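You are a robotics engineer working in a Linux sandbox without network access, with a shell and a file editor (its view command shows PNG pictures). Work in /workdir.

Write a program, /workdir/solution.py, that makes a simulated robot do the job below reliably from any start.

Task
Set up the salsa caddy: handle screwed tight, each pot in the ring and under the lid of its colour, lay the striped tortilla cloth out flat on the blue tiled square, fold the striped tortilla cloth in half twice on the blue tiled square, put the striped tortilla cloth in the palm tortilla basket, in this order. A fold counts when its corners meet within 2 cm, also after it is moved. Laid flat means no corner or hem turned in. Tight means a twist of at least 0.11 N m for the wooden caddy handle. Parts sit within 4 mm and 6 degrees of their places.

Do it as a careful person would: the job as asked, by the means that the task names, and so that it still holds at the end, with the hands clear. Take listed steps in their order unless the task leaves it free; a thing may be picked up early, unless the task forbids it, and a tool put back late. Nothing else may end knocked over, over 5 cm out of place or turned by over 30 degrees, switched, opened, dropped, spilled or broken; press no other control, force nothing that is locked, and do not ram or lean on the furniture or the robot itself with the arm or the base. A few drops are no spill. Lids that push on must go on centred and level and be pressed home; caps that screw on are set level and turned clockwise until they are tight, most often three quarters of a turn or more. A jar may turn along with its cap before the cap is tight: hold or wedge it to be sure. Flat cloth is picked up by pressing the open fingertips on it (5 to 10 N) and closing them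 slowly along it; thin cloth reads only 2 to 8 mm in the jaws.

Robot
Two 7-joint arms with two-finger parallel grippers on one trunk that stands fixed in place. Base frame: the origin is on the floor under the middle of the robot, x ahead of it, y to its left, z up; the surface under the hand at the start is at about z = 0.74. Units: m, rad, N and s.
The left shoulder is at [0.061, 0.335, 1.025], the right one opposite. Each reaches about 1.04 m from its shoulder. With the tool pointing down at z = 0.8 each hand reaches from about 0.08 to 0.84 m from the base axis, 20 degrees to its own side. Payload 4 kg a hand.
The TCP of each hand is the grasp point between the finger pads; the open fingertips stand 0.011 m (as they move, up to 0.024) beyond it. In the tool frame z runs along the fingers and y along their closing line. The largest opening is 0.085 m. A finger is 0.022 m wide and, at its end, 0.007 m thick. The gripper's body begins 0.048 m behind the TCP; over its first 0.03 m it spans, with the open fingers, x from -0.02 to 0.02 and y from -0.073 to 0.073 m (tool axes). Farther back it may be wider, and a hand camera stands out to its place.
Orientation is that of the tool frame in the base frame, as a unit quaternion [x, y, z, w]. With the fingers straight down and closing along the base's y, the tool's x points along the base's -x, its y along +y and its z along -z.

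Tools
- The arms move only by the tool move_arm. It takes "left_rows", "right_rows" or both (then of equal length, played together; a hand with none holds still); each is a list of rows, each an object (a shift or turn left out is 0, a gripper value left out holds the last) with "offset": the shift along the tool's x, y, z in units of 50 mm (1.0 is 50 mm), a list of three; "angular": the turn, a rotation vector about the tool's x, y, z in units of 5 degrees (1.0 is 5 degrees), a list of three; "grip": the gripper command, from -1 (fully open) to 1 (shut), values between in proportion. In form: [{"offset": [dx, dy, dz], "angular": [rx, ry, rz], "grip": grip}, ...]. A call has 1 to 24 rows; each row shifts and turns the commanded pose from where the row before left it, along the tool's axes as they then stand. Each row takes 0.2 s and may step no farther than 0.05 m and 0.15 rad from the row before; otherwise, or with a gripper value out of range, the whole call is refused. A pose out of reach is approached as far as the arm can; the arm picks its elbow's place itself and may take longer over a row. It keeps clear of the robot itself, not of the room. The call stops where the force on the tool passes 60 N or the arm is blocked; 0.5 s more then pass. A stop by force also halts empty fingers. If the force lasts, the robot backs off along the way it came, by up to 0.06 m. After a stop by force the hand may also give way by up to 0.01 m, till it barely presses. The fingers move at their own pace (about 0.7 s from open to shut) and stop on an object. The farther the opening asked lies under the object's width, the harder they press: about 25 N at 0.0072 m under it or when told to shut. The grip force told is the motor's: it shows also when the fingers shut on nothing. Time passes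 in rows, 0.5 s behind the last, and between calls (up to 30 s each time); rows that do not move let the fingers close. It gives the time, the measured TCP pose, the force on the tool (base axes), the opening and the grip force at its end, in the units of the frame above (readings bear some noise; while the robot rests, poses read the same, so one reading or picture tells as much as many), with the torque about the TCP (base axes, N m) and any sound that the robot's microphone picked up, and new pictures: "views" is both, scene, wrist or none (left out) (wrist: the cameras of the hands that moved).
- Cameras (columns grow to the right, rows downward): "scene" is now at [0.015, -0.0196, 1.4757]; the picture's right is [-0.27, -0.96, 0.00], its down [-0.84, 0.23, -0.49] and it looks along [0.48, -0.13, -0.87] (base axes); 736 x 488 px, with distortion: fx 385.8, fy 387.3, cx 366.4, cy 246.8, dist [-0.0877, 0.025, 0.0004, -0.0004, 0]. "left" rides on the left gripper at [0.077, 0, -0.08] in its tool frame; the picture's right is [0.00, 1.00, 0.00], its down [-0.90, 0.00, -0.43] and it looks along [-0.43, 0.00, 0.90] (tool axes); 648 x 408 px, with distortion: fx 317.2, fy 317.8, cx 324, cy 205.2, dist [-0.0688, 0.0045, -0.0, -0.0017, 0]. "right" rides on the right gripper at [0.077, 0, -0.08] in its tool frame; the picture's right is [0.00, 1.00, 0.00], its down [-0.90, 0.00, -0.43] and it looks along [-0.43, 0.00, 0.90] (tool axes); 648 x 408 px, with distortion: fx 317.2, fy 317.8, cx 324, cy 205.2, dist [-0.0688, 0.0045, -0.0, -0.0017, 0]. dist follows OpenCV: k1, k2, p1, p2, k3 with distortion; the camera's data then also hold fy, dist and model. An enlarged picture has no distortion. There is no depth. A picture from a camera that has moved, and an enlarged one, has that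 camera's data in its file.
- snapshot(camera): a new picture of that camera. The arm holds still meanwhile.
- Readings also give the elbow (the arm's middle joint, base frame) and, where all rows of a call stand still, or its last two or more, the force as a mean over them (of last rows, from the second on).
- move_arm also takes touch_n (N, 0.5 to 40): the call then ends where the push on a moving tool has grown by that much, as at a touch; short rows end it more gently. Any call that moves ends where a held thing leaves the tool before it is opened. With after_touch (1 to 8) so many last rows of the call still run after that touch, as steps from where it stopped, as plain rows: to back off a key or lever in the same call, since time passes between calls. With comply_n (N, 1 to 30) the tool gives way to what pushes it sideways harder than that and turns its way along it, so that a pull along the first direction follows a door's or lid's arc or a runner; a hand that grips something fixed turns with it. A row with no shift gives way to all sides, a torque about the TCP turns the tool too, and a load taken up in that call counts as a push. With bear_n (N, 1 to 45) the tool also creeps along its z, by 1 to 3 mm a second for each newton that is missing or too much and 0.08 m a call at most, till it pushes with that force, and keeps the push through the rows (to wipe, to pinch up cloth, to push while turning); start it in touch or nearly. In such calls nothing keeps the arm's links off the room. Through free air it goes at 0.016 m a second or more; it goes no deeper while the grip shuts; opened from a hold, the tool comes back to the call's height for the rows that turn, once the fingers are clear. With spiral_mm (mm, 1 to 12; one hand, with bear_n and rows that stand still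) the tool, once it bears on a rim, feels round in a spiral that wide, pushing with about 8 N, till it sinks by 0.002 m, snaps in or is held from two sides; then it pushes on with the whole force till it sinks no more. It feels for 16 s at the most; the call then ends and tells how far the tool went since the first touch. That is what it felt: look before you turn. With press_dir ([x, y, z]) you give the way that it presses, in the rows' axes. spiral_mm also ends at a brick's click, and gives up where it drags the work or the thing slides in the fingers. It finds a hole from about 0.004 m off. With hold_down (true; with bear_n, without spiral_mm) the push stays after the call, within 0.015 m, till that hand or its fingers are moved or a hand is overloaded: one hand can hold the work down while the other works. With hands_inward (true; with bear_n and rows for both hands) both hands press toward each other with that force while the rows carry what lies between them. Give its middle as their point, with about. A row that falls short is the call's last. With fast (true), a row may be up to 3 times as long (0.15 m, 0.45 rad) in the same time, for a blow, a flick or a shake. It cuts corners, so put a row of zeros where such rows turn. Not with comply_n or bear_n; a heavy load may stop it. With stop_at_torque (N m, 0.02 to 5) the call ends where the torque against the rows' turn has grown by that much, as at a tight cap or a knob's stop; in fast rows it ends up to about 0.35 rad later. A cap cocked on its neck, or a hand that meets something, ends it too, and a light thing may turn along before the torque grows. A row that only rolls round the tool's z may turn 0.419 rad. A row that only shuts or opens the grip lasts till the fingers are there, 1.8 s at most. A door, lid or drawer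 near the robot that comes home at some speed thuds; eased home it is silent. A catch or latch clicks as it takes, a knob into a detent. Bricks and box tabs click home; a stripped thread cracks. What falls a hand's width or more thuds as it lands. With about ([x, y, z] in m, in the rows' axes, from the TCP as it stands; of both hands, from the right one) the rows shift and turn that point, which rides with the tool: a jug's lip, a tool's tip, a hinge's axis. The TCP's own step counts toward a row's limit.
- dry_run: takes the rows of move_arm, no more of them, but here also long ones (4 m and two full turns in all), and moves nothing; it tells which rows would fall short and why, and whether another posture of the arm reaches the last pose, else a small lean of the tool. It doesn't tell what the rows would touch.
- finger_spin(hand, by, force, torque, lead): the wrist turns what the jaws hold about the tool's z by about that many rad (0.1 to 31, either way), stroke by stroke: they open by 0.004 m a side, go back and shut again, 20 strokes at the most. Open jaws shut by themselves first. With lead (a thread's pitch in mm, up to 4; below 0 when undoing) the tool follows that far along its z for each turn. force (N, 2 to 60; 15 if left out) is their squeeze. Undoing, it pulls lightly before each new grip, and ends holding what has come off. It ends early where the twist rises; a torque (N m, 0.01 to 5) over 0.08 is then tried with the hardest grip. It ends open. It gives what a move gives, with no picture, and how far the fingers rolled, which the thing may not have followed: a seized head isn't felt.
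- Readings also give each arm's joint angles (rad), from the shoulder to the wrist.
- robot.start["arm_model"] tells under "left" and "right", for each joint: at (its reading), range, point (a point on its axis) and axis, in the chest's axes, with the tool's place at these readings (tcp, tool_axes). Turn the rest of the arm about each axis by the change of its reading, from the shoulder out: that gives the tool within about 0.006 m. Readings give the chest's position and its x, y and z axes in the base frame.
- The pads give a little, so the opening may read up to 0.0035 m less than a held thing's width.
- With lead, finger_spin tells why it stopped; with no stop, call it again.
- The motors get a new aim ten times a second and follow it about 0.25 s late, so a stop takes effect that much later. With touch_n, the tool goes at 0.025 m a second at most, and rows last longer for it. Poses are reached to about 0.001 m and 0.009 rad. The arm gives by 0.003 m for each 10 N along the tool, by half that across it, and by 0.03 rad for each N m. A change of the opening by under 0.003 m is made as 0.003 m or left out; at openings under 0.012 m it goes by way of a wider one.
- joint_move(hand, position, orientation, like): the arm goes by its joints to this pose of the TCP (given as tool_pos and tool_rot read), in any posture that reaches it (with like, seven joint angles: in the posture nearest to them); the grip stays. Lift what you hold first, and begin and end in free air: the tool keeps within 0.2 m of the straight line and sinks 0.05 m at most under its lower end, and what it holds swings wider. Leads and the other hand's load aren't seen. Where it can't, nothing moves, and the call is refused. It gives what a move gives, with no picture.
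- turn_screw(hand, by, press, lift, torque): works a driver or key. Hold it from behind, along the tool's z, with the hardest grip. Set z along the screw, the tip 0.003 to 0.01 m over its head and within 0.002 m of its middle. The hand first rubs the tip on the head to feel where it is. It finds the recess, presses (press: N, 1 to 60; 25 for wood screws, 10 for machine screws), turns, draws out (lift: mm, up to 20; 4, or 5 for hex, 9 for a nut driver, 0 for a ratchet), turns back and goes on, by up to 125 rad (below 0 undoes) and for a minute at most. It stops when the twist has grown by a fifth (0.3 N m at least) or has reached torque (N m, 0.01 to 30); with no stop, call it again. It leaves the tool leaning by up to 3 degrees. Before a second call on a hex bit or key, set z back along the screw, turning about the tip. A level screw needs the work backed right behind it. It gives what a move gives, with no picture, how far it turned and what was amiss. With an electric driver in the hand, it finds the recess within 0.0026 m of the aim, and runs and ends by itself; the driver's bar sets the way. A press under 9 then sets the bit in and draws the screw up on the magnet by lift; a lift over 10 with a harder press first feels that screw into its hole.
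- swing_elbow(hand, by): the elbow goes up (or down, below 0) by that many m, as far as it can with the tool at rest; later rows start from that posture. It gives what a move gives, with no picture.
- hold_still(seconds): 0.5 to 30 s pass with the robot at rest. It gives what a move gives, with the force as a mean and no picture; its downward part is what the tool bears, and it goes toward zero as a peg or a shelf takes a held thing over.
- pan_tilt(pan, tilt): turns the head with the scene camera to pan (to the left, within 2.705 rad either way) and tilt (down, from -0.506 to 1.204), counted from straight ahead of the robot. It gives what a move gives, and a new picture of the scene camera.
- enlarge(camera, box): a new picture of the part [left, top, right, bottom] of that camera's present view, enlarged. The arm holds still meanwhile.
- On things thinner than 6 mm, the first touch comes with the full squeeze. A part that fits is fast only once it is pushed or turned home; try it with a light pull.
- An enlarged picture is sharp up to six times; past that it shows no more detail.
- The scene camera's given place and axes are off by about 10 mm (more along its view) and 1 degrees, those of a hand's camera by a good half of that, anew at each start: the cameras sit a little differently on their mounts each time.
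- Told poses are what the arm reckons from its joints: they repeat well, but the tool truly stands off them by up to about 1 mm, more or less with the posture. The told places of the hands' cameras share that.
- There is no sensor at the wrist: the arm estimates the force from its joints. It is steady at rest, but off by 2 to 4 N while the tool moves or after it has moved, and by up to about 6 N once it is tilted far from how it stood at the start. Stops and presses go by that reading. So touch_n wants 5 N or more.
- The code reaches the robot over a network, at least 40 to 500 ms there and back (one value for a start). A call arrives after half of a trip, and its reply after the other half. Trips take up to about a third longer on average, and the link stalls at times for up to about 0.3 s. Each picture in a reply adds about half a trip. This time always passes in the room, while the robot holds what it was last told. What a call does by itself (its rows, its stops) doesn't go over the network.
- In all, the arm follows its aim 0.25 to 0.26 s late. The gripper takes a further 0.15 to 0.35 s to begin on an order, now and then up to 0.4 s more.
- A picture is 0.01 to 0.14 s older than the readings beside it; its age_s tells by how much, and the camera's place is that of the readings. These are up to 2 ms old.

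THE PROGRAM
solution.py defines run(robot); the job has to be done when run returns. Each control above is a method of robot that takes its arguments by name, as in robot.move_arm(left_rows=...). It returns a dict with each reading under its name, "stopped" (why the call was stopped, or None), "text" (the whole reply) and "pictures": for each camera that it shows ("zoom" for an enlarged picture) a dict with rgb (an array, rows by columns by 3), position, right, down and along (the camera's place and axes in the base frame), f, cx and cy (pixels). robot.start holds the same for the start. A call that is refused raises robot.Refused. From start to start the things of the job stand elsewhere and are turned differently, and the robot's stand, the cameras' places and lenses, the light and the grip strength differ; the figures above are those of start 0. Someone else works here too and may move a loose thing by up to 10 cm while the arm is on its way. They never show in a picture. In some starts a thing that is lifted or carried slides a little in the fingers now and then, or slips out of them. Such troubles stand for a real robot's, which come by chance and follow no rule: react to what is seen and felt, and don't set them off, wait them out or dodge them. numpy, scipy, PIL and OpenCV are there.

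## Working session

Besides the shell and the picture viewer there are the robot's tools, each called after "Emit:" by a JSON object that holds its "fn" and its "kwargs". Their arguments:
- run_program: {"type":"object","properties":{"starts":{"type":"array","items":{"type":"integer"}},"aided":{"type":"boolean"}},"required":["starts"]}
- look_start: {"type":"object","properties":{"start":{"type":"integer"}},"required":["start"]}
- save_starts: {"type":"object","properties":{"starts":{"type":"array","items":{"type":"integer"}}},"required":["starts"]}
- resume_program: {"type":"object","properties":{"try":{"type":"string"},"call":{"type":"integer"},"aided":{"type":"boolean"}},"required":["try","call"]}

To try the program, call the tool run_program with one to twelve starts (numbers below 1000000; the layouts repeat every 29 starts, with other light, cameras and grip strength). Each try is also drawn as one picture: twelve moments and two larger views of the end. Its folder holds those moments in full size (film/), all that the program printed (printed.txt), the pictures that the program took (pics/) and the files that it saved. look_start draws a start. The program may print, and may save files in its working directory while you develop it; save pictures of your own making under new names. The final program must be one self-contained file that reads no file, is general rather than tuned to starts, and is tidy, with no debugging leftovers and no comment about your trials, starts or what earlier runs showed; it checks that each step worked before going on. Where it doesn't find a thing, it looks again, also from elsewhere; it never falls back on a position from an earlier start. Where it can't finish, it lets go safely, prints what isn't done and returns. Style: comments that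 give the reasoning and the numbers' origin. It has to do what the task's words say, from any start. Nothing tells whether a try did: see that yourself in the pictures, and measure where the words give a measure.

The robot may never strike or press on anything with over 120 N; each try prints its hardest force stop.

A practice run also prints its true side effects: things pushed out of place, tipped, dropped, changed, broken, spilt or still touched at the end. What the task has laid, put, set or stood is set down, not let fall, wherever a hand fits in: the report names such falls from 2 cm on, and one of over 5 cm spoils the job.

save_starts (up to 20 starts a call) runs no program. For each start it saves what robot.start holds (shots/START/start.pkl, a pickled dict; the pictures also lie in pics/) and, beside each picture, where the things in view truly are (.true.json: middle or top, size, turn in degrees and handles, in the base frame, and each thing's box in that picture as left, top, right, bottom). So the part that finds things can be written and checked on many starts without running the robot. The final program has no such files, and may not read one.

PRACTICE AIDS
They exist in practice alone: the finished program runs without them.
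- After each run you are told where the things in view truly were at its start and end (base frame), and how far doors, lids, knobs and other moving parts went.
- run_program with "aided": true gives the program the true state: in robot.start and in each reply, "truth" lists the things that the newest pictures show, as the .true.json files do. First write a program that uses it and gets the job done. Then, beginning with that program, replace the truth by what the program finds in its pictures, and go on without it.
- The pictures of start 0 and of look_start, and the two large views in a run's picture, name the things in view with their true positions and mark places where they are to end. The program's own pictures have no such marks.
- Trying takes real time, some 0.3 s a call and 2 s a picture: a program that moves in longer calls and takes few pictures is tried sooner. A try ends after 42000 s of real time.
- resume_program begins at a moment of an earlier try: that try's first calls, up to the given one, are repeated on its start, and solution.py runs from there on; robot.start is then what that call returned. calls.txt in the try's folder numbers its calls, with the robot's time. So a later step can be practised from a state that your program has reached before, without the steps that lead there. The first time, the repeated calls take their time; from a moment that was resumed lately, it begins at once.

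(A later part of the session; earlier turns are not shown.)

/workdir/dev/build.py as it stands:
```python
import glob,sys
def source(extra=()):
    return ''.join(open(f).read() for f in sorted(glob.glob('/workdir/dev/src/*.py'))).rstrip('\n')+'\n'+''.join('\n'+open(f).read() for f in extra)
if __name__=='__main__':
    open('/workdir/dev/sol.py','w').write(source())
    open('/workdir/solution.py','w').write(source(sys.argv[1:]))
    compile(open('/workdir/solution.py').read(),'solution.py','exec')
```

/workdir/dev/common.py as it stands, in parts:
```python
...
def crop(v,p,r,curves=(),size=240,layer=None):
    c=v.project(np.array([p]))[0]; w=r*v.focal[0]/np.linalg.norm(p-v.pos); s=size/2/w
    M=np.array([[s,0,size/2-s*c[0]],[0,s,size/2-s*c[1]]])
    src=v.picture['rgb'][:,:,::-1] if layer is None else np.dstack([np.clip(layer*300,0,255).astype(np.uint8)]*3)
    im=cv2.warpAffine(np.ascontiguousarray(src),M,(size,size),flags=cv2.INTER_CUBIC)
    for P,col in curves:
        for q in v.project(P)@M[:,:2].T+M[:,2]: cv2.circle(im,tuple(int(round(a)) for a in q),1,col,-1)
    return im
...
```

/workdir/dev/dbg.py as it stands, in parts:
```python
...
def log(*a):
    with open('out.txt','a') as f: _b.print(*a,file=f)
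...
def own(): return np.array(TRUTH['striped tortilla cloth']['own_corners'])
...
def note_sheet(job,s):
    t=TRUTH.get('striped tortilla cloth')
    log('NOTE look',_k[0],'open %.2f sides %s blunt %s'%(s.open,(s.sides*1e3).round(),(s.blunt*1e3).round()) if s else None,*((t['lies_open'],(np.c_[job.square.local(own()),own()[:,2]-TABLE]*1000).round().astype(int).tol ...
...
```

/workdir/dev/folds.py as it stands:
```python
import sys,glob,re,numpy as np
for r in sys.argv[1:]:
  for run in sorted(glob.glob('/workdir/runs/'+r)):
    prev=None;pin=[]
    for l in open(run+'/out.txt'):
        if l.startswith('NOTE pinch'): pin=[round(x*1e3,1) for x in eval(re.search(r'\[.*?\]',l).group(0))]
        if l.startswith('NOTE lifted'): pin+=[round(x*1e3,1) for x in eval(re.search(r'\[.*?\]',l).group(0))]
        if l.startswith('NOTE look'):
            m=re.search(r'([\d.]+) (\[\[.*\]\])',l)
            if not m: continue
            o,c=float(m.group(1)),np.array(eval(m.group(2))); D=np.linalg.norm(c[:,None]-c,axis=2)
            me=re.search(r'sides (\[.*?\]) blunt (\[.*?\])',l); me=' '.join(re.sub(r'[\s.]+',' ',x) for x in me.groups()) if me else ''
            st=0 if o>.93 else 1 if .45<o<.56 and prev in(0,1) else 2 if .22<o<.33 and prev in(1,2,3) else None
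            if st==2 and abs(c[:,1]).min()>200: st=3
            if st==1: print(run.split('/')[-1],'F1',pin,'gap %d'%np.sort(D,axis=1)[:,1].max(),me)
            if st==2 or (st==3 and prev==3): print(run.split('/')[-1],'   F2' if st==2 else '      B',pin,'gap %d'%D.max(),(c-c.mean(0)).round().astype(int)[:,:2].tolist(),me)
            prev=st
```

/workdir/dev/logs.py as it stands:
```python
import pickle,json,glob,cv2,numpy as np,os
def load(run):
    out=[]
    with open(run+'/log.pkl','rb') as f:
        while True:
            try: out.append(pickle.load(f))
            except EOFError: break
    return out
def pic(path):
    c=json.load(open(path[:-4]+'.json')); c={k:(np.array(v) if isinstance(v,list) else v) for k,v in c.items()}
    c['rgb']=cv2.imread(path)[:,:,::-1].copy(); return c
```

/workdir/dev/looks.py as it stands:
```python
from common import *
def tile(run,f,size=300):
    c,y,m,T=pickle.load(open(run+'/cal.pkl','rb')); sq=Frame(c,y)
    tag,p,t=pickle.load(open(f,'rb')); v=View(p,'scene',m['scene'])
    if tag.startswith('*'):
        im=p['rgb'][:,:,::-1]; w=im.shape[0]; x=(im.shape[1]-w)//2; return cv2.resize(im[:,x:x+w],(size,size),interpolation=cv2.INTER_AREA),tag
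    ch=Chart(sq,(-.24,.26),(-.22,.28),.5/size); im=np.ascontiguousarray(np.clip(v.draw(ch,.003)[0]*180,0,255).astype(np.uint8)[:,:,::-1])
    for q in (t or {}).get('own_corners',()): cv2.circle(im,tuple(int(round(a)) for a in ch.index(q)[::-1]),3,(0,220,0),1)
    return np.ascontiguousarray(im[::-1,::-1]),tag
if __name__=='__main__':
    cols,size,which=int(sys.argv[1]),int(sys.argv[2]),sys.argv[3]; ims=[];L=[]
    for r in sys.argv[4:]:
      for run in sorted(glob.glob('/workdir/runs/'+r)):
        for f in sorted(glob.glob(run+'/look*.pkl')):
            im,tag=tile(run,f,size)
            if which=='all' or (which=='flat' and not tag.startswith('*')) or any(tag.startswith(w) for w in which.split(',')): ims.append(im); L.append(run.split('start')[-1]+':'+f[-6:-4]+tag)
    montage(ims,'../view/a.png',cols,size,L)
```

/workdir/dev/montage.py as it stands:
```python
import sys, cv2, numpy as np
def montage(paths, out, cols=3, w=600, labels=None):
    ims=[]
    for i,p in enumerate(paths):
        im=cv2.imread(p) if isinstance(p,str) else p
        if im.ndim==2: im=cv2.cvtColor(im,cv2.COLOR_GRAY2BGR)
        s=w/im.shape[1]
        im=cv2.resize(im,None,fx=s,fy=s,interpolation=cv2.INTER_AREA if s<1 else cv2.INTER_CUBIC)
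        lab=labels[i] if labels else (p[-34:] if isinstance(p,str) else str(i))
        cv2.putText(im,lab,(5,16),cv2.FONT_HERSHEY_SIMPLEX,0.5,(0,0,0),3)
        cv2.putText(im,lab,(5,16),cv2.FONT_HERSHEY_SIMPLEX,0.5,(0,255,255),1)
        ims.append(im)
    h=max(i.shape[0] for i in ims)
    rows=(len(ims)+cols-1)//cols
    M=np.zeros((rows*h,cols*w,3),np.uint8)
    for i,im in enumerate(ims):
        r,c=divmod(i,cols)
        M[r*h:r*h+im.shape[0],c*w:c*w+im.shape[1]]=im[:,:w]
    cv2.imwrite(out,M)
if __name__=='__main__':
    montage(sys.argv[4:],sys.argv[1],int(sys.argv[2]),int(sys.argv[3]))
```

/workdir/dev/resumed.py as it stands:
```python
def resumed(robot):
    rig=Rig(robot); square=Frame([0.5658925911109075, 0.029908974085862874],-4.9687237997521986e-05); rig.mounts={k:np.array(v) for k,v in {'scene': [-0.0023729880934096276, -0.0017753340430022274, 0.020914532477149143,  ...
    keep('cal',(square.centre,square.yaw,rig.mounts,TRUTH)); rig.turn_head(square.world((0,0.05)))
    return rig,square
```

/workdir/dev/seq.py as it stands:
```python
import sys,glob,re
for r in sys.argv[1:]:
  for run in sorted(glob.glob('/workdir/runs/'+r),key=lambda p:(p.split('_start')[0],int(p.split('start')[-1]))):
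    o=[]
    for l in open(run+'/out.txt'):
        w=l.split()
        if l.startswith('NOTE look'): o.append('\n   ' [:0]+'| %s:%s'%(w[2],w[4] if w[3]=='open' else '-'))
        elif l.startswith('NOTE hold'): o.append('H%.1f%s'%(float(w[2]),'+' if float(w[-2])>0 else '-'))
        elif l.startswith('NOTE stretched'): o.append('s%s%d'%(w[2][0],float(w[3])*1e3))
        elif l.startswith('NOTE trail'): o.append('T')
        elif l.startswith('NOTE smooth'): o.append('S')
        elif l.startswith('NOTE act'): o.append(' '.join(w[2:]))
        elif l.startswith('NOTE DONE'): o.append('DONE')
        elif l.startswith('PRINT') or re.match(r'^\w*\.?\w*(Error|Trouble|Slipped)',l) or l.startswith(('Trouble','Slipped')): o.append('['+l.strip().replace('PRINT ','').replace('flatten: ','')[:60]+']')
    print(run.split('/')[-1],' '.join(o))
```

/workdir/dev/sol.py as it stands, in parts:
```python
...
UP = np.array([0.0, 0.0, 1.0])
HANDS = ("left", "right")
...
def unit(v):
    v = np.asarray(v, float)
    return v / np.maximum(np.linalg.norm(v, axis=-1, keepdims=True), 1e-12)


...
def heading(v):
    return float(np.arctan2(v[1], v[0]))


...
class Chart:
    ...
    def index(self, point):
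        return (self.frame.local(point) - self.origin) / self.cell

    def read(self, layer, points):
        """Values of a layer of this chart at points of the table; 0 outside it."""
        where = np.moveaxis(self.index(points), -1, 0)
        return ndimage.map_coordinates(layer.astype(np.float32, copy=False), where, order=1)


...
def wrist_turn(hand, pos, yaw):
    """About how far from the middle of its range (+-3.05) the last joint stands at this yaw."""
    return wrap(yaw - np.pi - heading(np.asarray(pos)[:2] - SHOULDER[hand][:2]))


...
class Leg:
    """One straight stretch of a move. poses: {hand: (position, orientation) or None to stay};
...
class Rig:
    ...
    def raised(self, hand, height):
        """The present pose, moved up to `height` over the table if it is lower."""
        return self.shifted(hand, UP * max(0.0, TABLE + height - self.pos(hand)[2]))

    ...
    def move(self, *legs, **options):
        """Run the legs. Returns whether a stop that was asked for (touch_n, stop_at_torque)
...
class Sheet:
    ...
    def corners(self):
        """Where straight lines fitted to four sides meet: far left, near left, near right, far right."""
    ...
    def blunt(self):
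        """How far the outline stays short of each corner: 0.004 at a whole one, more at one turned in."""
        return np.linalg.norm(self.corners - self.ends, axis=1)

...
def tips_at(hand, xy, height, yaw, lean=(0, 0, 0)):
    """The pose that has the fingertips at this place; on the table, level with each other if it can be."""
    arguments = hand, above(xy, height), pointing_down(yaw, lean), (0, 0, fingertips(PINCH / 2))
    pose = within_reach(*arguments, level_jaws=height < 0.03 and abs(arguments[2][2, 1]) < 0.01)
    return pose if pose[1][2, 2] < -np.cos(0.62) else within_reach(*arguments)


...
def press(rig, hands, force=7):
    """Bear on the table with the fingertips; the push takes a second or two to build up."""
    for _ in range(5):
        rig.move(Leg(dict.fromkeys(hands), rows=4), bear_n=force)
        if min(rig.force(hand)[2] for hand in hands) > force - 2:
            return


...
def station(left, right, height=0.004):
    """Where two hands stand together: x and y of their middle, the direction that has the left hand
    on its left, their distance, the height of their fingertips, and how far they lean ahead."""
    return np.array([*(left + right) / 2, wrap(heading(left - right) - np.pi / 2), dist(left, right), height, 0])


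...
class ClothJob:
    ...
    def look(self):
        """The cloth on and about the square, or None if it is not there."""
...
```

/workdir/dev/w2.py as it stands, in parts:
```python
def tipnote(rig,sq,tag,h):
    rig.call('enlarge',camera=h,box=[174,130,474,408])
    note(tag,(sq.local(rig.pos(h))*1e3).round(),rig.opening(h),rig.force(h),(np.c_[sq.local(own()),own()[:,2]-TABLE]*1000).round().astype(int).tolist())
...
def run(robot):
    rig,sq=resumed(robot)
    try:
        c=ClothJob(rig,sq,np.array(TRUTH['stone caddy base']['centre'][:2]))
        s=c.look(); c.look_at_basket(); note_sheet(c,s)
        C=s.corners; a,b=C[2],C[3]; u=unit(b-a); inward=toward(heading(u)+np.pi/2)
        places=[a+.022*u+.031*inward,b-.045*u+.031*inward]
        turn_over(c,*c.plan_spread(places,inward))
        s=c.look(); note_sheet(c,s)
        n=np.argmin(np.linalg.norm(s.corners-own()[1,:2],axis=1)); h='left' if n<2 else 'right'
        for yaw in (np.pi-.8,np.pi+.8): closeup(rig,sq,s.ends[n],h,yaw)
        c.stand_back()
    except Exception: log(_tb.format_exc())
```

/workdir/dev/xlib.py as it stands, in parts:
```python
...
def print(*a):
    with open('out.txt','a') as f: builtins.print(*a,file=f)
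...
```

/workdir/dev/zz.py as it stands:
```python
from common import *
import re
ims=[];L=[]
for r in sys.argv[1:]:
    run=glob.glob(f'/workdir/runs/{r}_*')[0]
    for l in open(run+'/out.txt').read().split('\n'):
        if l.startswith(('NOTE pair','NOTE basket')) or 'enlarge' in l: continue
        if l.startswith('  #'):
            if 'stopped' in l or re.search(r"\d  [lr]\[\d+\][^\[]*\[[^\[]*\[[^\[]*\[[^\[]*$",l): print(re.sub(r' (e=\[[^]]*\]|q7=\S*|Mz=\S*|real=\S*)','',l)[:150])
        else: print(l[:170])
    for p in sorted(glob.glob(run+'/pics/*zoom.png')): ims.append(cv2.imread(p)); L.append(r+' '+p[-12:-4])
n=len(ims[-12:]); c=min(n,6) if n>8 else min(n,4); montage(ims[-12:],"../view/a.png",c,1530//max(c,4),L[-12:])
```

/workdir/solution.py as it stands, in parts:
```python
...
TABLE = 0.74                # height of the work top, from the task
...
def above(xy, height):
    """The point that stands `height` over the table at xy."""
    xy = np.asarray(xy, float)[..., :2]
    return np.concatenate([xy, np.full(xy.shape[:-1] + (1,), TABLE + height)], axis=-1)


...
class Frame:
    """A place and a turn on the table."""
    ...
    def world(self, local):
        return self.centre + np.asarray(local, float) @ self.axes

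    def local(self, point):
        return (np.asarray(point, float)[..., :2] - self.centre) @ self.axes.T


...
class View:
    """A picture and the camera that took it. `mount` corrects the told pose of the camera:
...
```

```bash
cd /workdir/dev && python3 seq.py '019*' '028*' '050*' | sed 's/\[[^]]*\]/!/g; s/ | / /g' | cut -c1-260; python3 folds.py '019*' '028*' '050*' | grep -E "F2|F1" | uniq -w 60 | cut -c1-100
```

```text
019_start8 1:0.05 2:0.28 T 3:0.34 H0.5- ! 4:0.34 T 5:0.27 T 6:0.30 H0.6- sF263 7:0.53 H1.1- sT201 8:0.88 H1.1+ ! 9:0.34 H0.7+ sT93 10:0.54 H1.3+ sT196 11:0.91 H1.1+ sT247 12:0.93 H1.4+ 13:0.91 H1.4+ sT244
019_start14 1:0.02 2:0.32 H0.8- sT123 3:0.63 H1.0+ sT184 4:0.89 H1.1- sT238 5:0.87 H1.1+ H1.1+ sT183 6:0.77 H1.2+ ! 7:0.78 H1.4- sF263 8:0.90 H1.7+ H1.3- sF261 9:0.89 H0.9- sT237 10:0.88 H1.2- sT229 11:0.84 H1.1+ 12:0.81 H0.9- sT249 13:0.81 H1.4-
019_start16 1:- 2:0.35 T 3:0.37 T ! 4:0.35 T 5:0.37 H1.3+ sF261 6:0.55 H1.2- sT213 7:0.86 H1.4+ sT245 8:0.94 H1.5+ sT247 9:0.86 H1.4- sF260 10:0.90 H1.6+ sF260 11:0.94 H1.3+ 12:0.87 H1.4- sT227 13:0.90 H1.4+
019_start17 1:- 2:0.43 H0.6+ sF261 3:0.85 H1.5+ H1.4- sT233 4:0.96 S ! 5:0.96 S ! 6:0.96 H1.5+ 7:0.95 S 8:0.99 9:0.51 10:0.26 11:0.11 12:0.02
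019_start18 1:- 2:0.37 H0.8- sT247 3:0.92 H1.5+ 4:0.97 5:0.50 6:0.27
019_start24 1:- 2:0.35 T 3:0.35 H0.5- sT149 4:0.54 H0.7+ sT140 5:0.76 H1.1- sT246 6:0.75 H1.4+ sT239 7:0.88 H1.4- sF261 8:0.85 H1.4+ sF261 9:0.94 S 10:0.92 S 11:0.97 H1.5+ 12:0.97 13:0.49 14:0.29
019_start37 1:0.05 2:0.33 H0.6- sF262 3:0.88 H1.5+ 4:0.93 H1.4+ sT245 5:0.94 H1.5- sF261 6:0.96 S 7:0.98 H1.5+ sT235 8:0.95 S 9:0.98 10:0.50 11:0.25 12:0.13 13:0.14
019_start43 1:0.02 2:0.30 H0.5+ sT188 3:0.57 H1.4+ sT236 4:0.89 H1.5+ sT246 5:0.88 H1.6+ H1.3- sF261 6:0.95 S 7:0.97 8:0.49 9:0.27 10:- 11:0.02
019_start45 1:- 2:0.39 H0.7- sT75 3:0.75 H1.2+ sT250 4:0.95 S 5:0.97 S 6:0.98 7:0.49 8:0.26 9:0.10 10:0.19
019_start46 1:- 2:0.41 H0.9+ sT187 3:0.75 H1.0- sT177 4:0.84 H1.4+ sT241 5:0.98 S 6:0.99 7:0.51 8:0.27 9:0.11 10:0.02
019_start47 1:- 2:0.37 H0.7- sT242 3:0.91 H1.1+ sT213 4:0.93 H1.4- 5:0.94 H1.2- sT248 6:0.90 H1.2- sF258 7:0.91 H1.2- sT244 8:0.82 H0.9+ sT227 9:0.83 H1.1+ sT228 10:0.87 H1.0- sT237 11:0.84 H1.0+ 12:0.82 H1.0- sT242 13:0.83 H0.9+ sT220
019_start53 1:- 2:0.35 T 3:0.31 T 4:0.39 H0.7- sT109 5:0.44 H0.7+ sF262 6:0.50 H1.1- sT193 7:0.52 H1.1- sT243 8:0.89 H1.5+ sF261 9:0.93 H1.5+ 10:0.94 H1.5+ sT240 11:0.90 H1.3+ sT243 12:0.91 H1.6+ sT241 13:0.89 H1.3+ sT228
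028_start60 CADDY@589 1:- 2:0.25 T 3:0.23 T 4:0.23 H0.7- sT187 5:0.37 H1.1+ sF258 6:0.89 S2:43x S3:24 7:0.92 S1:19 8:0.96 S0:11 9:0.97 H1.5+ 10:0.97 S1:16 11:0.99 S3:9 12:0.98 S0:10 13:0.98 S2:11x 14:0.49 15:0.27 16:- 17:0.25 DONE END 9
028_start63 ! CADDY@672 1:0.03 2:0.24 H0.5- sF263 3:0.31 H0.6+ sT147 4:0.54 H0.6+ sT184 5:0.67 H1.3+ sT217 6:0.88 S2:43 7:0.88 S3:38 8:0.91 S1:14 9:0.95 S0:9 10:0.96 H1.5- 11:0.91 S2:41 12:0.97 S0:11 13:0.97 H1.5- 14:0.94 S2:33 ! 15:0.94 S1:12 16:0.96 S3:15 17
028_start65 CADDY@632 1:- 2:0.29 H0.6- sT113 3:0.39 H0.4+ sT245 4:0.47 H1.1- sT243 5:0.91 S0:30 6:0.93 S2:40 7:0.94 S1:33 8:0.93 S3:12x H1.5+ 9:0.92 S2:48 10:0.96 S0:12 11:0.97 S3:9 12:0.97 13:0.50 14:0.27 15:0.26 16:0.09 17:0.26 DONE END 27
028_start66 ! ! ! ! ! DONE END 192
028_start67 ! CADDY@592 1:0.03 2:0.26 H0.5- sT168 3:0.53 H1.1+ sT232 4:0.88 S3:53 5:0.92 S2:18 6:0.93 S0:13 7:0.95 S1:15 8:0.96 H1.5+ 9:0.94 S2:46 10:0.97 S0:13 11:0.97 S1:9 12:0.98 S3:9 13:0.98 H1.5+ 14:0.99 S1:16 15:0.99 S0:11 16:0.99 H1.7+ 17:0.99 S1:16 18:
028_start72 ! CADDY@739 1:0.02 2:0.34 H0.7- sT122 3:0.66 H1.2+ sT238 4:0.92 S2:41x S0:28 5:0.96 S3:12 6:0.98 S1:9 7:0.99 8:0.50 9:0.26 10:0.26 11:0.06 12:0.26 DONE END 20
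028_start73 ! CADDY@744 1:0.01 2:0.28 H0.6- sT103 3:0.52 H1.4+ sT233 4:0.75 H1.4+ sT217 5:0.82 H1.5+ sF257 6:0.90 S2:37 7:0.96 S0:25 8:0.98 S3:11 9:0.98 10:0.49 11:0.27 12:- 13:0.25 DONE END 4
028_start74 ! ! ! ! ! DONE END 124
028_start76 CADDY@733 1:- 2:0.40 T 3:0.49 H1.1+ sT200 4:0.78 H1.2- sF261 5:0.97 H1.5- 6:0.97 H1.4- 7:0.97 H1.5- 8:0.97 H1.5- 9:0.97 H1.6- 10:0.97 H1.5- 11:0.97 H1.5- 12:0.97 H1.5- 13:0.97 H1.5- 14:0.98 H1.6- 15:0.97 H1.4+ 16:0.78 H1.5- 17:0.97 H1.5- 18:0.97 H1
028_start82 ! ! ! ! ! DONE END 162
028_start85 CADDY@696 1:- 2:0.31 H0.5- sT167 3:0.49 H1.3+ sT240 4:0.87 S0:40 ! 5:0.87 S1:35 6:0.95 S2:15x S3:15 7:0.96 H1.5+ ! 8:0.93 S1:28 9:0.97 S2:12x S3:11 10:0.98 H1.6+ 11:0.98 S1:14 12:0.98 13:0.50 14:0.27 15:0.09 16:0.26 DONE END 5
028_start86 ! ! ! ! ! ! ! ! ! ! ! DONE END 150
050_start66 ! ! !
050_start73 ! !
050_start82 ! ! !
050_start85 
050_start86 
019_start17 F1 [1.9, 1.9, 1.9, 1.9] gap 16 [299 147 293 147 ] [7 5 4 0 ]
019_start17    F2 [4.1, 3.3, 3.7, 3.0] gap 41 [[-4, 4], [-10, 4], [-12, 4], [25, -12]] [151 144 153 
019_start18 F1 [2.0, 2.0, 2.0, 2.0] gap 9 [291 145 293 149 ] [5 8 3 2 ]
019_start18    F2 [3.2, 2.7, 3.2, 2.7] gap 41 [[-19, 2], [-7, 2], [22, 6], [4, -12]] [157 149 158 14
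019_start24 F1 [2.3, 1.9, 2.3, 1.9] gap 12 [290 144 289 146 ] [6 4 3 4 ]
019_start24    F2 [1.9, 2.3, 1.9, 2.3] gap 76 [[12, 33], [-20, -32], [-16, -31], [24, 30]] [174 168 
019_start37 F1 [2.0, 2.0, 2.0, 2.0] gap 9 [298 147 288 145 ] [9 5 4 0 ]
019_start37    F2 [2.7, 2.7, 2.7, 2.7] gap 28 [[1, 2], [-11, -5], [-4, 3], [14, 1]] [146 143 154 148
019_start43 F1 [1.9, 1.9, 1.9, 1.9] gap 12 [294 142 298 145 ] [ 3 10 5 0 ]
019_start43    F2 [2.9, 2.4, 2.9, 2.4] gap 11 [[4, 4], [0, -4], [-6, 0], [2, 0]] [151 152 153 152 ] 
019_start45 F1 [1.9, 1.9, 1.9, 1.9] gap 5 [296 144 294 142 ] [6 3 3 2 ]
019_start45    F2 [2.7, 2.7, 2.7, 2.3] gap 15 [[-1, 3], [-4, -1], [-5, 0], [9, -1]] [152 147 154 148
019_start46 F1 [2.0, 2.0, 2.0, 2.0] gap 6 [294 147 297 148 ] [6 7 5 1 ]
019_start46    F2 [3.2, 2.9, 3.2, 2.9] gap 11 [[-3, -1], [7, 3], [-2, 0], [-3, -2]] [153 152 154 152
028_start60 F1 [2.0, 2.0, 2.0, 2.0] gap 6 [299 145 295 142 ] [2 5 4 2 ]
028_start60    F2 [2.9, 2.3, 2.3, 2.3] gap 18 [[10, 5], [-2, -4], [-8, -1], [0, 0]] [153 149 157 146
028_start65 F1 [2.0, 2.0, 2.0, 2.0] gap 9 [293 148 291 144 ] [7 4 5 0 ]
028_start65    F2 [6.4, 4.4, 2.4, 4.0] gap 28 [[-5, -3], [-5, -5], [-7, 1], [18, 8]] [156 150 152 14
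028_start65    F2 [0.4, 3.2] gap 30 [[-4, -3], [-6, -5], [-9, 0], [19, 8]] [154 154 152 143 ] [ 2 11
028_start72 F1 [2.0, 2.0, 2.0, 2.0] gap 4 [297 147 291 147 ] [3 3 3 0 ]
028_start72    F2 [4.1, 2.8, 3.6, 2.8] gap 22 [[3, 0], [-6, -8], [-7, 0], [11, 8]] [155 154 156 139 
028_start72    F2 [0.0, 4.1] gap 21 [[3, 1], [-6, -7], [-7, 0], [10, 7]] [153 153 155 141 ] [ 2 9 10
028_start73 F1 [2.0, 2.4, 2.0, 2.4] gap 6 [292 145 298 142 ] [2 4 5 0 ]
028_start73    F2 [3.7, 2.4, 3.1, 2.4] gap 16 [[10, 3], [-2, -6], [-6, 1], [-2, 1]] [155 149 154 146
028_start85 F1 [2.0, 2.0, 2.0, 2.0] gap 9 [297 145 293 147 ] [2 4 6 1 ]
028_start85    F2 [3.6, 3.2, 3.2, 2.3] gap 19 [[10, 6], [-2, -2], [-6, -5], [-3, 0]] [157 148 155 14
```

```bash
cd /workdir/dev && ls ../runs/019_start17 ../runs/066_start99 | tr '\n' ' '; for r in 019_start17 066_start99; do awk '/NOTE look 1 /,/NOTE look 2 /' ../runs/$r/out.txt | sed 's/ e=\[[^]]*\]//g; s/ Mz=[-0-9.e]*//g; s/ q7=[-0-9.e]*//g; s/ real=[0-9]*//' | cut -c1-170; python3 -c "
import pickle;print(pickle.load(open('../runs/$r/cal.pkl','rb'))[0])"; done; python3 - <<'EOF'
from looks import *
ims=[];L=[]
for r in ('019','066'):
  for run in sorted(glob.glob(f'/workdir/runs/{r}_*')):
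    ims.append(tile(run,run+'/look02.pkl',255)[0]); L.append(run.split('/')[-1])
montage(ims,'../view/a.png',6,255,L)
EOF
```

```text
../runs/019_start17: cal.pkl calls.txt film.png log.pkl look01.pkl look02.pkl look03.pkl look04.pkl look05.pkl look06.pkl look07.pkl look08.pkl look09.pkl look10.pkl look11.pkl look12.pkl out.txt printed.txt solution.py  ../runs/066_start99: cal.pkl calls.txt film film.png log.pkl look01.pkl look02.pkl look03.pkl look04.pkl look05.pkl look06.pkl look07.pkl look08.pkl look09.pkl look10.pkl out.txt pics printed.txt solution.py NOTE look 1 None 0.2 [[330, 397, 3], [238, 430, 1], [122, 348, 1], [262, 364, 34]]
  #31 enlarge scene
  #32 move_arm t=68.2  l[5] p=[0.6149, 0.2695, 0.9737] F=[-1.1, 1.2, 1.3] o=0.0851 g=0.0  
  #33 snapshot left
  #34 move_arm t=71.2  l[9] p=[0.6189, 0.2558, 0.7771] F=[-0.3, 0.8, 0.6] o=0.0503 g=0.1  
  #35 move_arm t=72.8 {'bear_n': 7} l[4] p=[0.6193, 0.2557, 0.7699] F=[-0.1, -0.5, 2.3] o=0.0503 g=0.1  
  #36 move_arm t=74.3 {'bear_n': 7} l[4] p=[0.6201, 0.2556, 0.766] F=[-0.6, -0.3, 5.6] o=0.0503 g=0.4  
  #37 move_arm t=75.8 {'bear_n': 7} l[4] p=[0.6203, 0.2556, 0.7656] F=[-0.5, -0.4, 7.0] o=0.0507 g=0.8  
  #38 move_arm t=80.4 {'bear_n': 7} l[15] p=[0.6205, 0.2555, 0.7685] F=[-0.6, 0.2, 6.3] o=0.003 g=30.7  
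NOTE pinch [0.003] [30.7]
  #39 move_arm t=82.9  l[9] p=[0.5993, 0.2215, 1.0807] F=[-0.1, 0.3, 0.2] o=0.003 g=31.1  
  #40 move_arm t=87.5  l[19] p=[0.2675, -0.1752, 1.1531] F=[0.6, 0.2, 0.6] o=0.003 g=30.7  
  #41 move_arm t=92.9  l[20] p=[0.5351, -0.0038, 0.775] F=[-0.2, 0.2, 1.5] o=0.003 g=31.0  
  #42 move_arm t=96.5  l[11] p=[0.535, -0.0042, 0.9639] F=[-0.5, 0.6, -1.0] o=0.04 g=0.1  
  #43 move_arm t=99.6  l[8] p=[0.4609, 0.3082, 1.0501] F=[-0.7, -0.3, -0.5] o=0.04 g=0.2 r[8] p=[0.4593, -0.4529, 1.0501] F=[1.9, 1.0, -0.3] o=0.0851 g=0.1  
  #44 enlarge scene
  #45 enlarge scene
NOTE basket 0.1979 [0.3336 0.186 ] -0.1047
NOTE look 2 open 0.43 sides [362. 144. 203. 177.] blunt [61. 35. 29. 13.] 0.43 [[69, 74, 1], [-139, 41, 3], [48, 12, 24], [149, 60, 6]]
[ 0.41570164 -0.11999966]
NOTE look 1 None 0.19 [[289, 302, 7], [245, 382, 8], [141, 308, 4], [231, 323, 21]]
  #328 enlarge scene
  #329 move_arm t=776.6  l[3] p=[0.4925, 0.2654, 0.974] F=[0.6, -0.4, -0.5] o=0.0851 g=0.1  
  #330 snapshot left
  #331 move_arm t=779.5  l[9] p=[0.5444, 0.2609, 0.7782] F=[-1.3, 0.1, 1.2] o=0.0505 g=0.1  
  #332 move_arm t=781.1 {'bear_n': 7} l[4] p=[0.5449, 0.2618, 0.7707] F=[0.7, 0.1, 0.1] o=0.0505 g=0.0  
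  #333 move_arm t=782.6 {'bear_n': 7} l[4] p=[0.5453, 0.2613, 0.7637] F=[0.7, -1.0, 5.7] o=0.0509 g=1.1  
  #334 move_arm t=784.1 {'bear_n': 7} l[4] p=[0.5452, 0.2614, 0.7635] F=[0.7, -0.6, 7.1] o=0.0513 g=1.7  
  #335 move_arm t=787.9 {'bear_n': 7} l[15] p=[0.5447, 0.2617, 0.7676] F=[-0.8, -1.0, 7.5] o=0.0091 g=20.6  
NOTE pinch [0.0091] [20.6]
  #336 move_arm t=791.2  l[9] p=[0.5322, 0.2273, 1.0793] F=[0.8, -0.2, -1.7] o=0.0027 g=7.5  
  #337 move_arm t=796.1  l[17] p=[0.2648, -0.1382, 1.1549] F=[-0.1, 0.4, -0.5] o=0.0027 g=7.7  
  #338 move_arm t=800.9  l[20] p=[0.5346, 0.0315, 0.7745] F=[-0.8, -0.3, 1.5] o=0.0027 g=7.8  
  #339 move_arm t=805.2  l[11] p=[0.5336, 0.0306, 0.9635] F=[-0.9, 0.2, -0.9] o=0.0399 g=0.1  
  #340 move_arm t=808.3  l[8] p=[0.4607, 0.3387, 1.0508] F=[1.5, 0.6, -0.7] o=0.0399 g=0.0 r[8] p=[0.4599, -0.422, 1.0504] F=[0.5, -0.6, 1.5] o=0.0851 g=0.1  
  #341 enlarge scene
  #342 enlarge scene
NOTE basket 0.2305 [0.3243 0.2571] 0.0349
NOTE look 2 open 0.32 sides [159. 128. 266. 156.] blunt [ 1. 21. 34. 19.] 0.32 [[-16, -13, 1], [-72, 47, 12], [112, 80, 11], [161, 21, 1]]
[ 0.41439508 -0.06885166]
```

View /workdir/view/a.png

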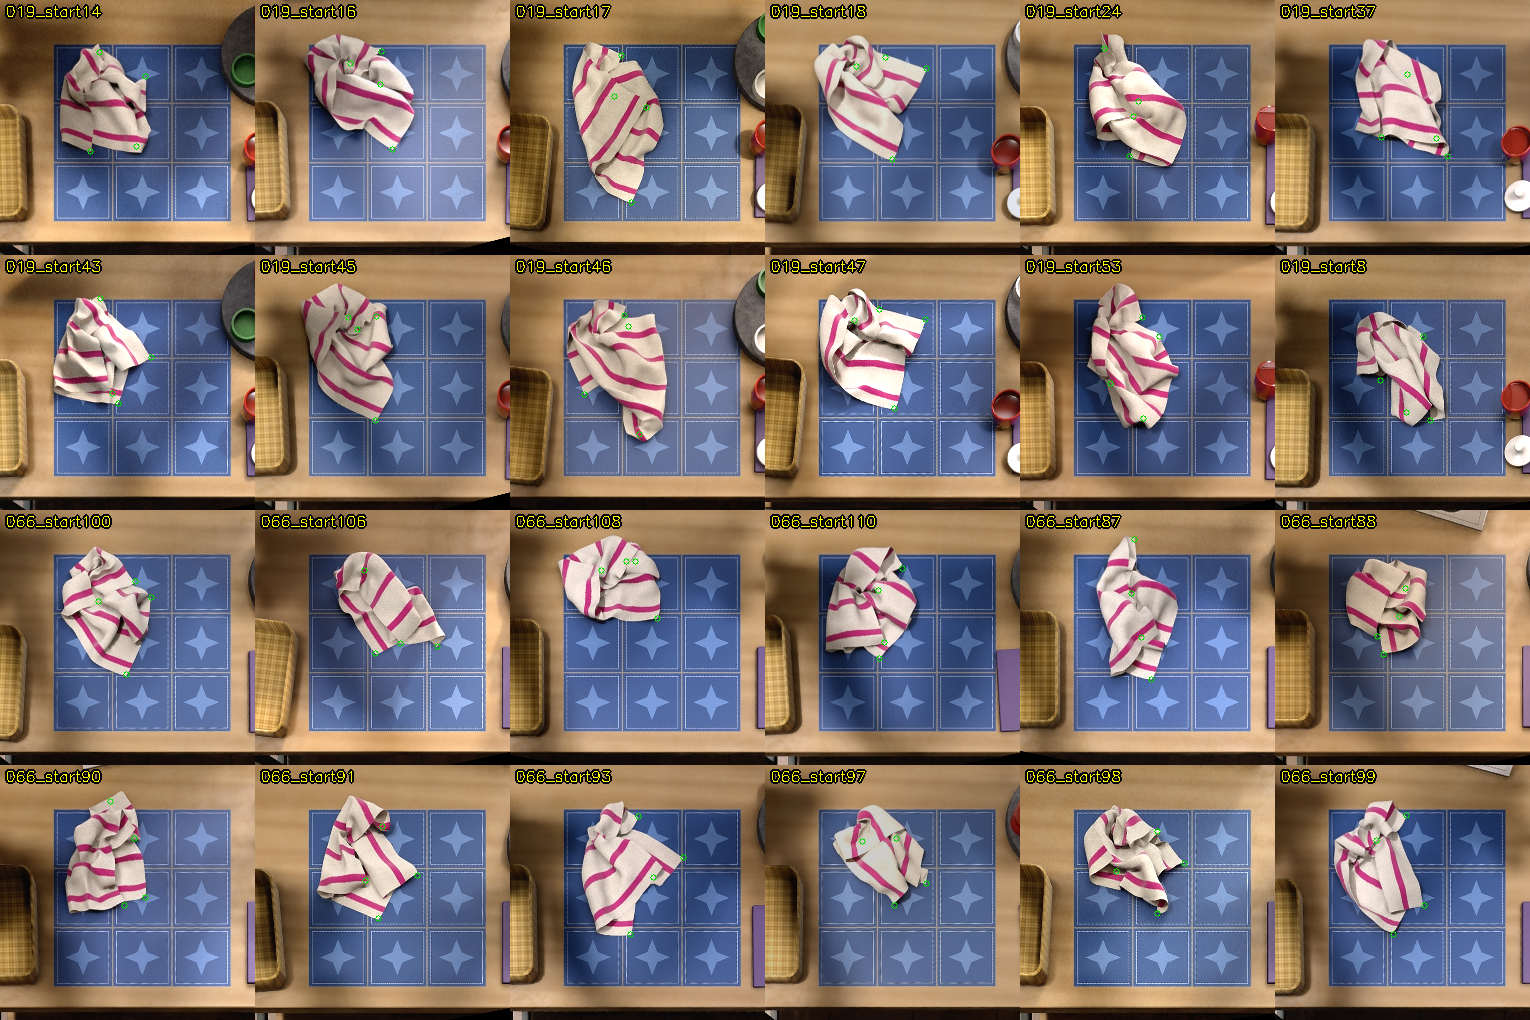

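```bash
cd /workdir/dev && awk '/    def fetch/,/    def plan/' ../runs/019_start17/solution.py | head -30; python3 - <<'EOF'
from common import *
import re
ims=[];L=[]
for r in ('019','028','066'):
  for run in sorted(glob.glob(f'/workdir/runs/{r}_*')):
    c,y,m,T=pickle.load(open(run+'/cal.pkl','rb')); sq=Frame(c,y); C=None; P=None
    for l in open(run+'/out.txt'):
        if l.startswith('  #'): last=l
        if l.startswith('NOTE look 1 '): C=np.array(eval(re.search(r'\[\[.*\]\]',l).group(0)))
        if l.startswith('NOTE pinch') and P is None: P=np.array(eval(re.search(r'p=(\[.*?\])',last).group(1))); o=l.split()[2]
        if l.startswith('NOTE look 2 '):
            print(run[-12:],(C[:,:2]-sq.local(P)*1e3).round().astype(int).tolist(),o,l.split()[4]); break
    if r=='066':
        V=[p for p in sorted(glob.glob(run+'/pics/*_left.png'),key=lambda p:int(p.split('/')[-1].split('_')[0])) if int(p.split('/')[-1].split('_')[0])>100]
        v=View(pic(V[0]),'left',m['left']); Q=np.c_[sq.world(C[:,:2]/1e3),C[:,2]/1e3+TABLE]
        ims.append(crop(v,above(P[:2],.02),.14,[(Q,(0,255,0)),(np.array([above(P[:2]+(0,d),.02) for d in np.linspace(-.025,.025,20)]),(0,0,0))],255)); L.append(run[-8:])
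montage(ims,'../view/a.png',6,255,L)
EOF
```

```text
    def fetch(self):
        """Bring the cloth to the square from wherever it lies."""
        chart = Chart(self.square, (-0.22, 0.45), (-0.3, 0.6), 0.002)
        for view in self.views_of(self.square.world((0.12, 0.33))):
            stripes = find_stripes(view, chart, 0.03)
            if stripes is not None:
                break
        else:
            raise Trouble("the cloth was not seen")
        # Seen from straight above, the heap's unknown height no longer shifts it.
        closer = find_stripes(self.rig.look_from("left", stripes.mean(axis=0), 0.33), chart, 0.03)
        stripes = stripes if closer is None else closer
        middle = stripes.mean(axis=0) + 0.015 * unit(self.square.centre - stripes.mean(axis=0))
        self.trail_by_any(((xy, np.pi) for xy in [middle] + sorted(stripes[::10], key=lambda xy: dist(xy, middle))), 0.05)

    def plan_spread(self, places, inward):
/019_start14 [[151, -7], [97, 72], [-14, -8], [51, -6]] [0.004] 0.32
/019_start16 [[126, -40], [61, 16], [10, -3], [69, -40]] [0.0057] 0.35
/019_start17 [[125, 22], [33, 55], [-83, -27], [57, -11]] [0.003] 0.43
/019_start18 [[74, -88], [67, -5], [1, 11], [48, -44]] [0.006] 0.37
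/019_start24 [[131, 9], [71, 51], [-31, 5], [58, -16]] [0.003] 0.35
/019_start37 [[166, 12], [111, 87], [-19, -38], [90, 20]] [0.0044] 0.33
/019_start43 [[153, -10], [99, 70], [-12, -10], [53, -7]] [0.0032] 0.30
/019_start45 [[124, -33], [58, 23], [9, 3], [67, -33]] [0.0065] 0.39
/019_start46 [[125, 22], [34, 54], [-83, -28], [57, -11]] [0.0036] 0.41
/019_start47 [[78, -87], [70, -4], [4, 12], [52, -43]] [0.0063] 0.37
/019_start53 [[134, 8], [74, 50], [-28, 4], [61, -16]] [0.0036] 0.35
s/019_start8 [[167, 10], [113, 85], [-18, -40], [91, 18]] [0.0023] 0.28
/028_start60 [[145, -45], [96, 24], [14, -10], [81, -50]] [0.0068] 0.25
/028_start63 [[171, -18], [93, 39], [-25, -70], [74, -45]] [0.0035] 0.24
/028_start65 [[155, -34], [106, 46], [-11, 27], [71, -50]] [0.002] 0.29
/028_start67 [[148, -65], [103, -7], [-30, -29], [17, -107]] [0.0059] 0.26
/028_start72 [[168, -23], [114, 56], [3, -24], [68, -22]] [0.0028] 0.34
/028_start73 [[188, -21], [127, 40], [11, 22], [64, -89]] [0.0024] 0.28
/028_start76 [[76, -90], [68, -7], [2, 10], [50, -45]] [0.0092] 0.40
/028_start85 [[99, -107], [68, -25], [5, -18], [59, -87]] [0.0036] 0.31
066_start100 [[135, -58], [87, 24], [-28, -22], [68, -15]] [0.008] 0.33
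066_start106 [[206, -49], [161, 40], [47, -12], [117, -32]] [0.0036] 0.30
066_start108 [[114, -56], [77, 22], [16, 3], [73, -21]] [0.0068] 0.30
066_start110 [[157, 52], [94, 72], [-19, -44], [113, 5]] [0.0027] 0.32
/066_start87 [[144, 65], [69, 80], [-41, -37], [88, 21]] [0.0032] 0.31
/066_start88 [[148, -57], [85, 16], [-17, -46], [59, -58]] [0.0032] 0.26
/066_start90 [[124, 55], [47, 68], [-37, -20], [64, -38]] [0.004] 0.31
/066_start91 [[154, -14], [117, 69], [-28, -27], [70, -2]] [0.0029] 0.32
/066_start93 [[142, 46], [79, 75], [-46, -31], [51, -40]] [0.0068] 0.34
/066_start97 [[174, 1], [114, 34], [8, -15], [112, -27]] [0.0048] 0.24
/066_start98 [[151, -49], [93, 18], [-26, -50], [85, -38]] [0.0036] 0.26
/066_start99 [[159, -29], [115, 51], [11, -23], [101, -8]] [0.0091] 0.32
```

View /workdir/view/a.png

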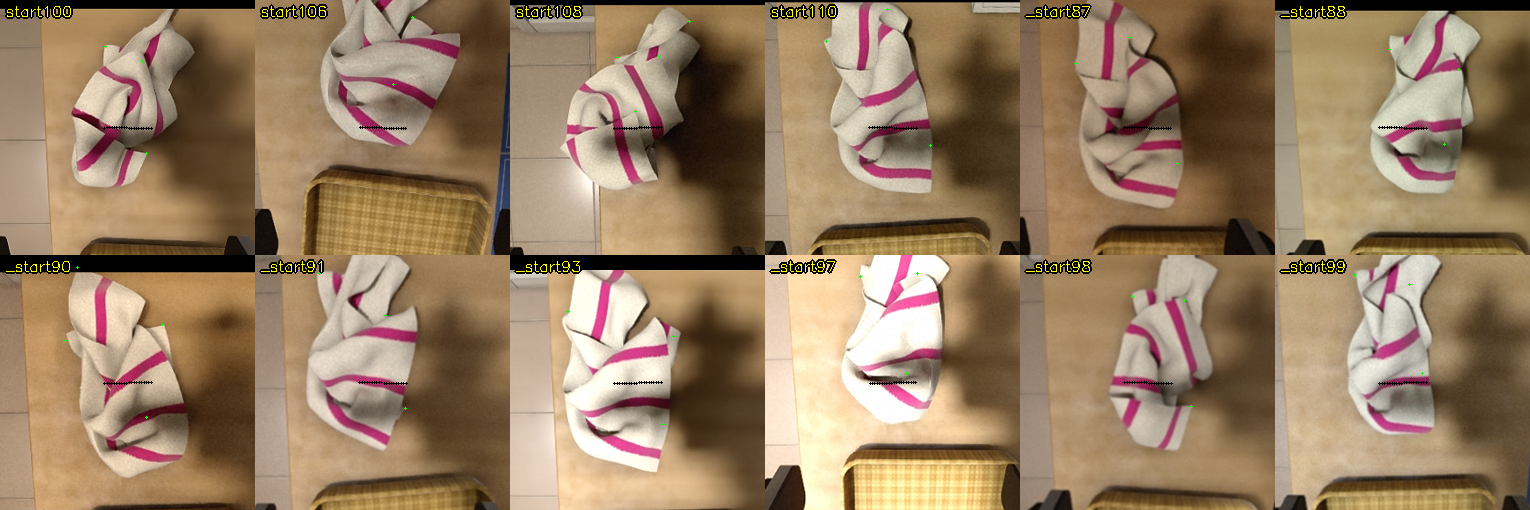

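```bash
cd /workdir/dev && python3 - <<'EOF'
s=open('w2.py').read()
s=s[:s.index("        n=np.argmin(np.linalg.norm(s.corners-own()[1")]+'''        for theta,other in OPS:
            n,m=(np.argmin(np.linalg.norm(s.corners-own()[i,:2],axis=1)) for i in (1,other)); corner,d=s.corners[n],s.blunt[n]
            if d<.008: break
            e=unit(s.corners[m]-corner); nin=unit(s.corners[(2*n-m)%4]-corner); u=unit(e+nin)
            hold=corner+.21*e+.008*nin
            h,o=HANDS if abs(station(corner,hold)[2])<1.6 else HANDS[::-1]
            if abs(e[0])>.9: h,o=HANDS if (corner[0]>hold[0])==(corner[1]<0) else HANDS[::-1]
            best=lambda hand,xy,yaw:min((yaw,yaw+np.pi),key=lambda a:abs(wrist_turn(hand,xy,a)))
            yaw,yo=best(h,corner,heading(u)+np.pi/2),best(o,hold,heading(e))
            def at(along,z,lean,opening,shift=0):
                return {h:tips_at(h,corner+shift*e+(along-opening/2*np.cos(lean))*u,z+opening/2*np.sin(lean),yaw,lean*np.cross(UP,np.append(u,0)))}
            z=.004+.007*np.sin(theta)
            rig.move(Leg({**at(2*d+.016,.17,theta,.04),o:tips_at(o,hold,.17,yo)}),Leg({h:None},opening=.04),Leg({o:None},opening=.005),
                     Leg({**at(2*d+.016,.03,theta,.04),o:tips_at(o,hold,.03,yo)}),Leg({**at(2*d+.016,z,theta,.04),o:tips_at(o,hold,.003,yo)},.08))
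            press(rig,[o],12); tipnote(rig,sq,'down',h)
            rig.move(Leg(at(d+.004,z,theta,.04),.04)); tipnote(rig,sq,'in',h)
            rig.move(Leg(at(d+.004,z,theta,0),opening=(.04,0),rows=8),Leg({h:None},rows=2)); tipnote(rig,sq,'shut',h)
            with contextlib.suppress(Slipped):
                rig.move(Leg(at(d,.008,0,0),.15)); tipnote(rig,sq,'up',h)
                rig.move(Leg(at(.015,.008,0,0,-.03),.03))
            tipnote(rig,sq,'pulled',h)
            rig.move(Leg({h:None},opening=.03,rows=3),Leg({x:rig.raised(x,.2) for x in HANDS},.15))
            s=c.look(); note_sheet(c,s)
    except Exception: log(_tb.format_exc())
OPS=[(.6,0)]
'''
open('w4.py','w').write(s)
EOF
python3 build.py dbg.py resumed.py w4.py
```

```text
(no output)
```

Emit:
{"fn": "resume_program", "kwargs": {"try": "066_start98", "call": 368, "aided": true}}

```text
start 98: the program ran to its end; ended at 941 s after 35 calls; force stops 0; side effects: none; picture: runs/070_start98/film.png
truly, at the start (base frame, m): stone caddy base middle [0.689, -0.319, 0.756], turned -80.0 degrees; red salsa pot middle [0.468, -0.051, 0.761], turned -46.0 degrees; red pot lid middle [0.52, -0.365, 0.763], turned -87.0 degrees; green salsa pot middle [0.515, -0.289, 0.769], turned -90.0 degrees; green pot lid middle [0.435, -0.367, 0.763], turned -90.0 degrees; white cream pot middle [0.442, -0.469, 0.769], turned -15.0 degrees; white pot lid middle [0.43, -0.187, 0.763], turned -113.0 degrees; wooden caddy handle middle [0.505, -0.445, 0.81], turned -90.0 degrees; striped tortilla cloth middle [0.776, 0.362, 0.756], its own corners [[0.89, 0.332, 0.741], [0.832, 0.399, 0.746], [0.713, 0.331, 0.741], [0.824, 0.343, 0.762]], 19% lying open; blue tiled square top [0.565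, 0.03, 0.74], turned 90.0 degrees; tortilla basket top [0.5, 0.353, 0.745], turned -93.0 degrees; purple prep board middle [0.475, -0.325, 0.744], turned -90.0 degrees; palm tortilla basket middle [0.5, 0.353, 0.76], turned -93.0 degrees
truly, at the end (base frame, m): stone caddy base middle [0.689, -0.319, 0.756], turned -80.0 degrees; red salsa pot middle [0.752, -0.308, 0.779], turned -78.0 degrees; red pot lid middle [0.753, -0.308, 0.809], turned -75.0 degrees; green salsa pot middle [0.649, -0.269, 0.779], turned -92.0 degrees; green pot lid middle [0.651, -0.27, 0.809], turned -80.0 degrees; white cream pot middle [0.667, -0.379, 0.779], turned -1.0 degrees; white pot lid middle [0.668, -0.379, 0.809], turned -139.0 degrees; wooden caddy handle middle [0.689, -0.319, 0.82], turned -73.0 degrees; striped tortilla cloth middle [0.561, 0.031, 0.744], its own corners [[0.473, -0.105, 0.744], [0.658, -0.078, 0.753], [0.715, 0.158, 0.744], [0.49, 0.171, 0.742]], 77% lying open; blue tiled square top [0.565, 0.03, 0.74], turned 90.0 degrees; tortilla basket top [0.5, 0.353, 0.745], turned -93.0 degrees; purple prep board middle [0.475, -0.325, 0.744], turned -90.0 degrees; caddy leaflet middle [0.958, 0.029, 0.873], turned -99.0 degrees; palm tortilla basket middle [0.5, 0.353, 0.76], turned -93.0 degrees
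```

```bash
cd /workdir/dev; python3 zz.py 070
```

```text
NOTE board [(array([-0.092, -0.353]), array([0.078, 0.147]))] -0.0135
NOTE look 1 open 0.95 sides [280. 289. 290. 290.] blunt [ 2. 18.  1. 10.] 0.96 [[-164, -151, 1], [-129, 114, 1], [132, 145, 1], [113, -135, 1]]
NOTE pinch [0.0015, 0.002] [44.1, 44.1]
NOTE lifted [0.0015, 0.002]
NOTE look 2 open 0.75 sides [243. 286. 247. 255.] blunt [ 1.  7. 22. 21.] 0.76 [[-92, -134, 13], [96, -86, 20], [134, 149, 4], [-89, 148, 2]]
NOTE down [ 78. -70.] 0.0396 [ 0.52 -1.72 -0.32] [[-91, -131, 1], [90, -87, 20], [134, 149, 4], [-89, 148, 2]]
  #26 move_arm t=920.7  l[5] p=[0.6692, -0.0631, 0.7792] F=[0.0, -1.5, -1.4] o=0.0396 g=0.1  
NOTE in [103. -93.] 0.0396 [ 0.  -1.5 -1.4] [[-91, -131, 1], [97, -104, 19], [141, 145, 4], [-83, 142, 2]]
  #28 move_arm t=923.7  l[10] p=[0.6579, -0.0518, 0.7677] F=[1.1, -2.2, -0.1] o=0.0 g=35.6  
NOTE shut [ 92. -82.] 0.0 [ 1.07 -2.22 -0.12] [[-91, -131, 1], [87, -102, 9], [144, 141, 4], [-81, 141, 2]]
  #30 move_arm t=926.6  l[7] p=[0.6684, -0.0644, 0.7713] F=[1.5, -1.0, 0.0] o=0.0 g=35.4  
NOTE up [103. -94.] 0.0 [ 1.5 -1.   0. ] [[-91, -131, 1], [89, -102, 6], [144, 141, 4], [-81, 141, 2]]
  #32 move_arm t=936.4  l[24] p=[0.6805, -0.0698, 0.7706] F=[-0.3, -1.2, -0.7] o=0.0 g=35.8  
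  #33 move_arm t=937.4  l[2] p=[0.6805, -0.0698, 0.7706] F=[-0.2, -1.2, -0.7] o=0.0 g=35.7  
NOTE pulled [ 115. -100.] 0.0 [-0.2 -1.2 -0.7] [[-91, -131, 1], [93, -110, 13], [149, 128, 4], [-76, 141, 2]]
Traceback (most recent call last):
  File "solution.py", line 1915, in run
    rig.move(Leg({h:None},opening=.03,rows=3),Leg({x:rig.raised(x,.2) for x in HANDS},.15))
    ~~~~~~~~^^^^^^^^^^^^^^^^^^^^^^^^^^^^^^^^^^^^^^^^^^^^^^^^^^^^^^^^^^^^^^^^^^^^^^^^^^^^^^^
  File "solution.py", line 448, in move
    raise FellShort("a pose was out of reach")
<run_path>.FellShort: a pose was out of reach
```

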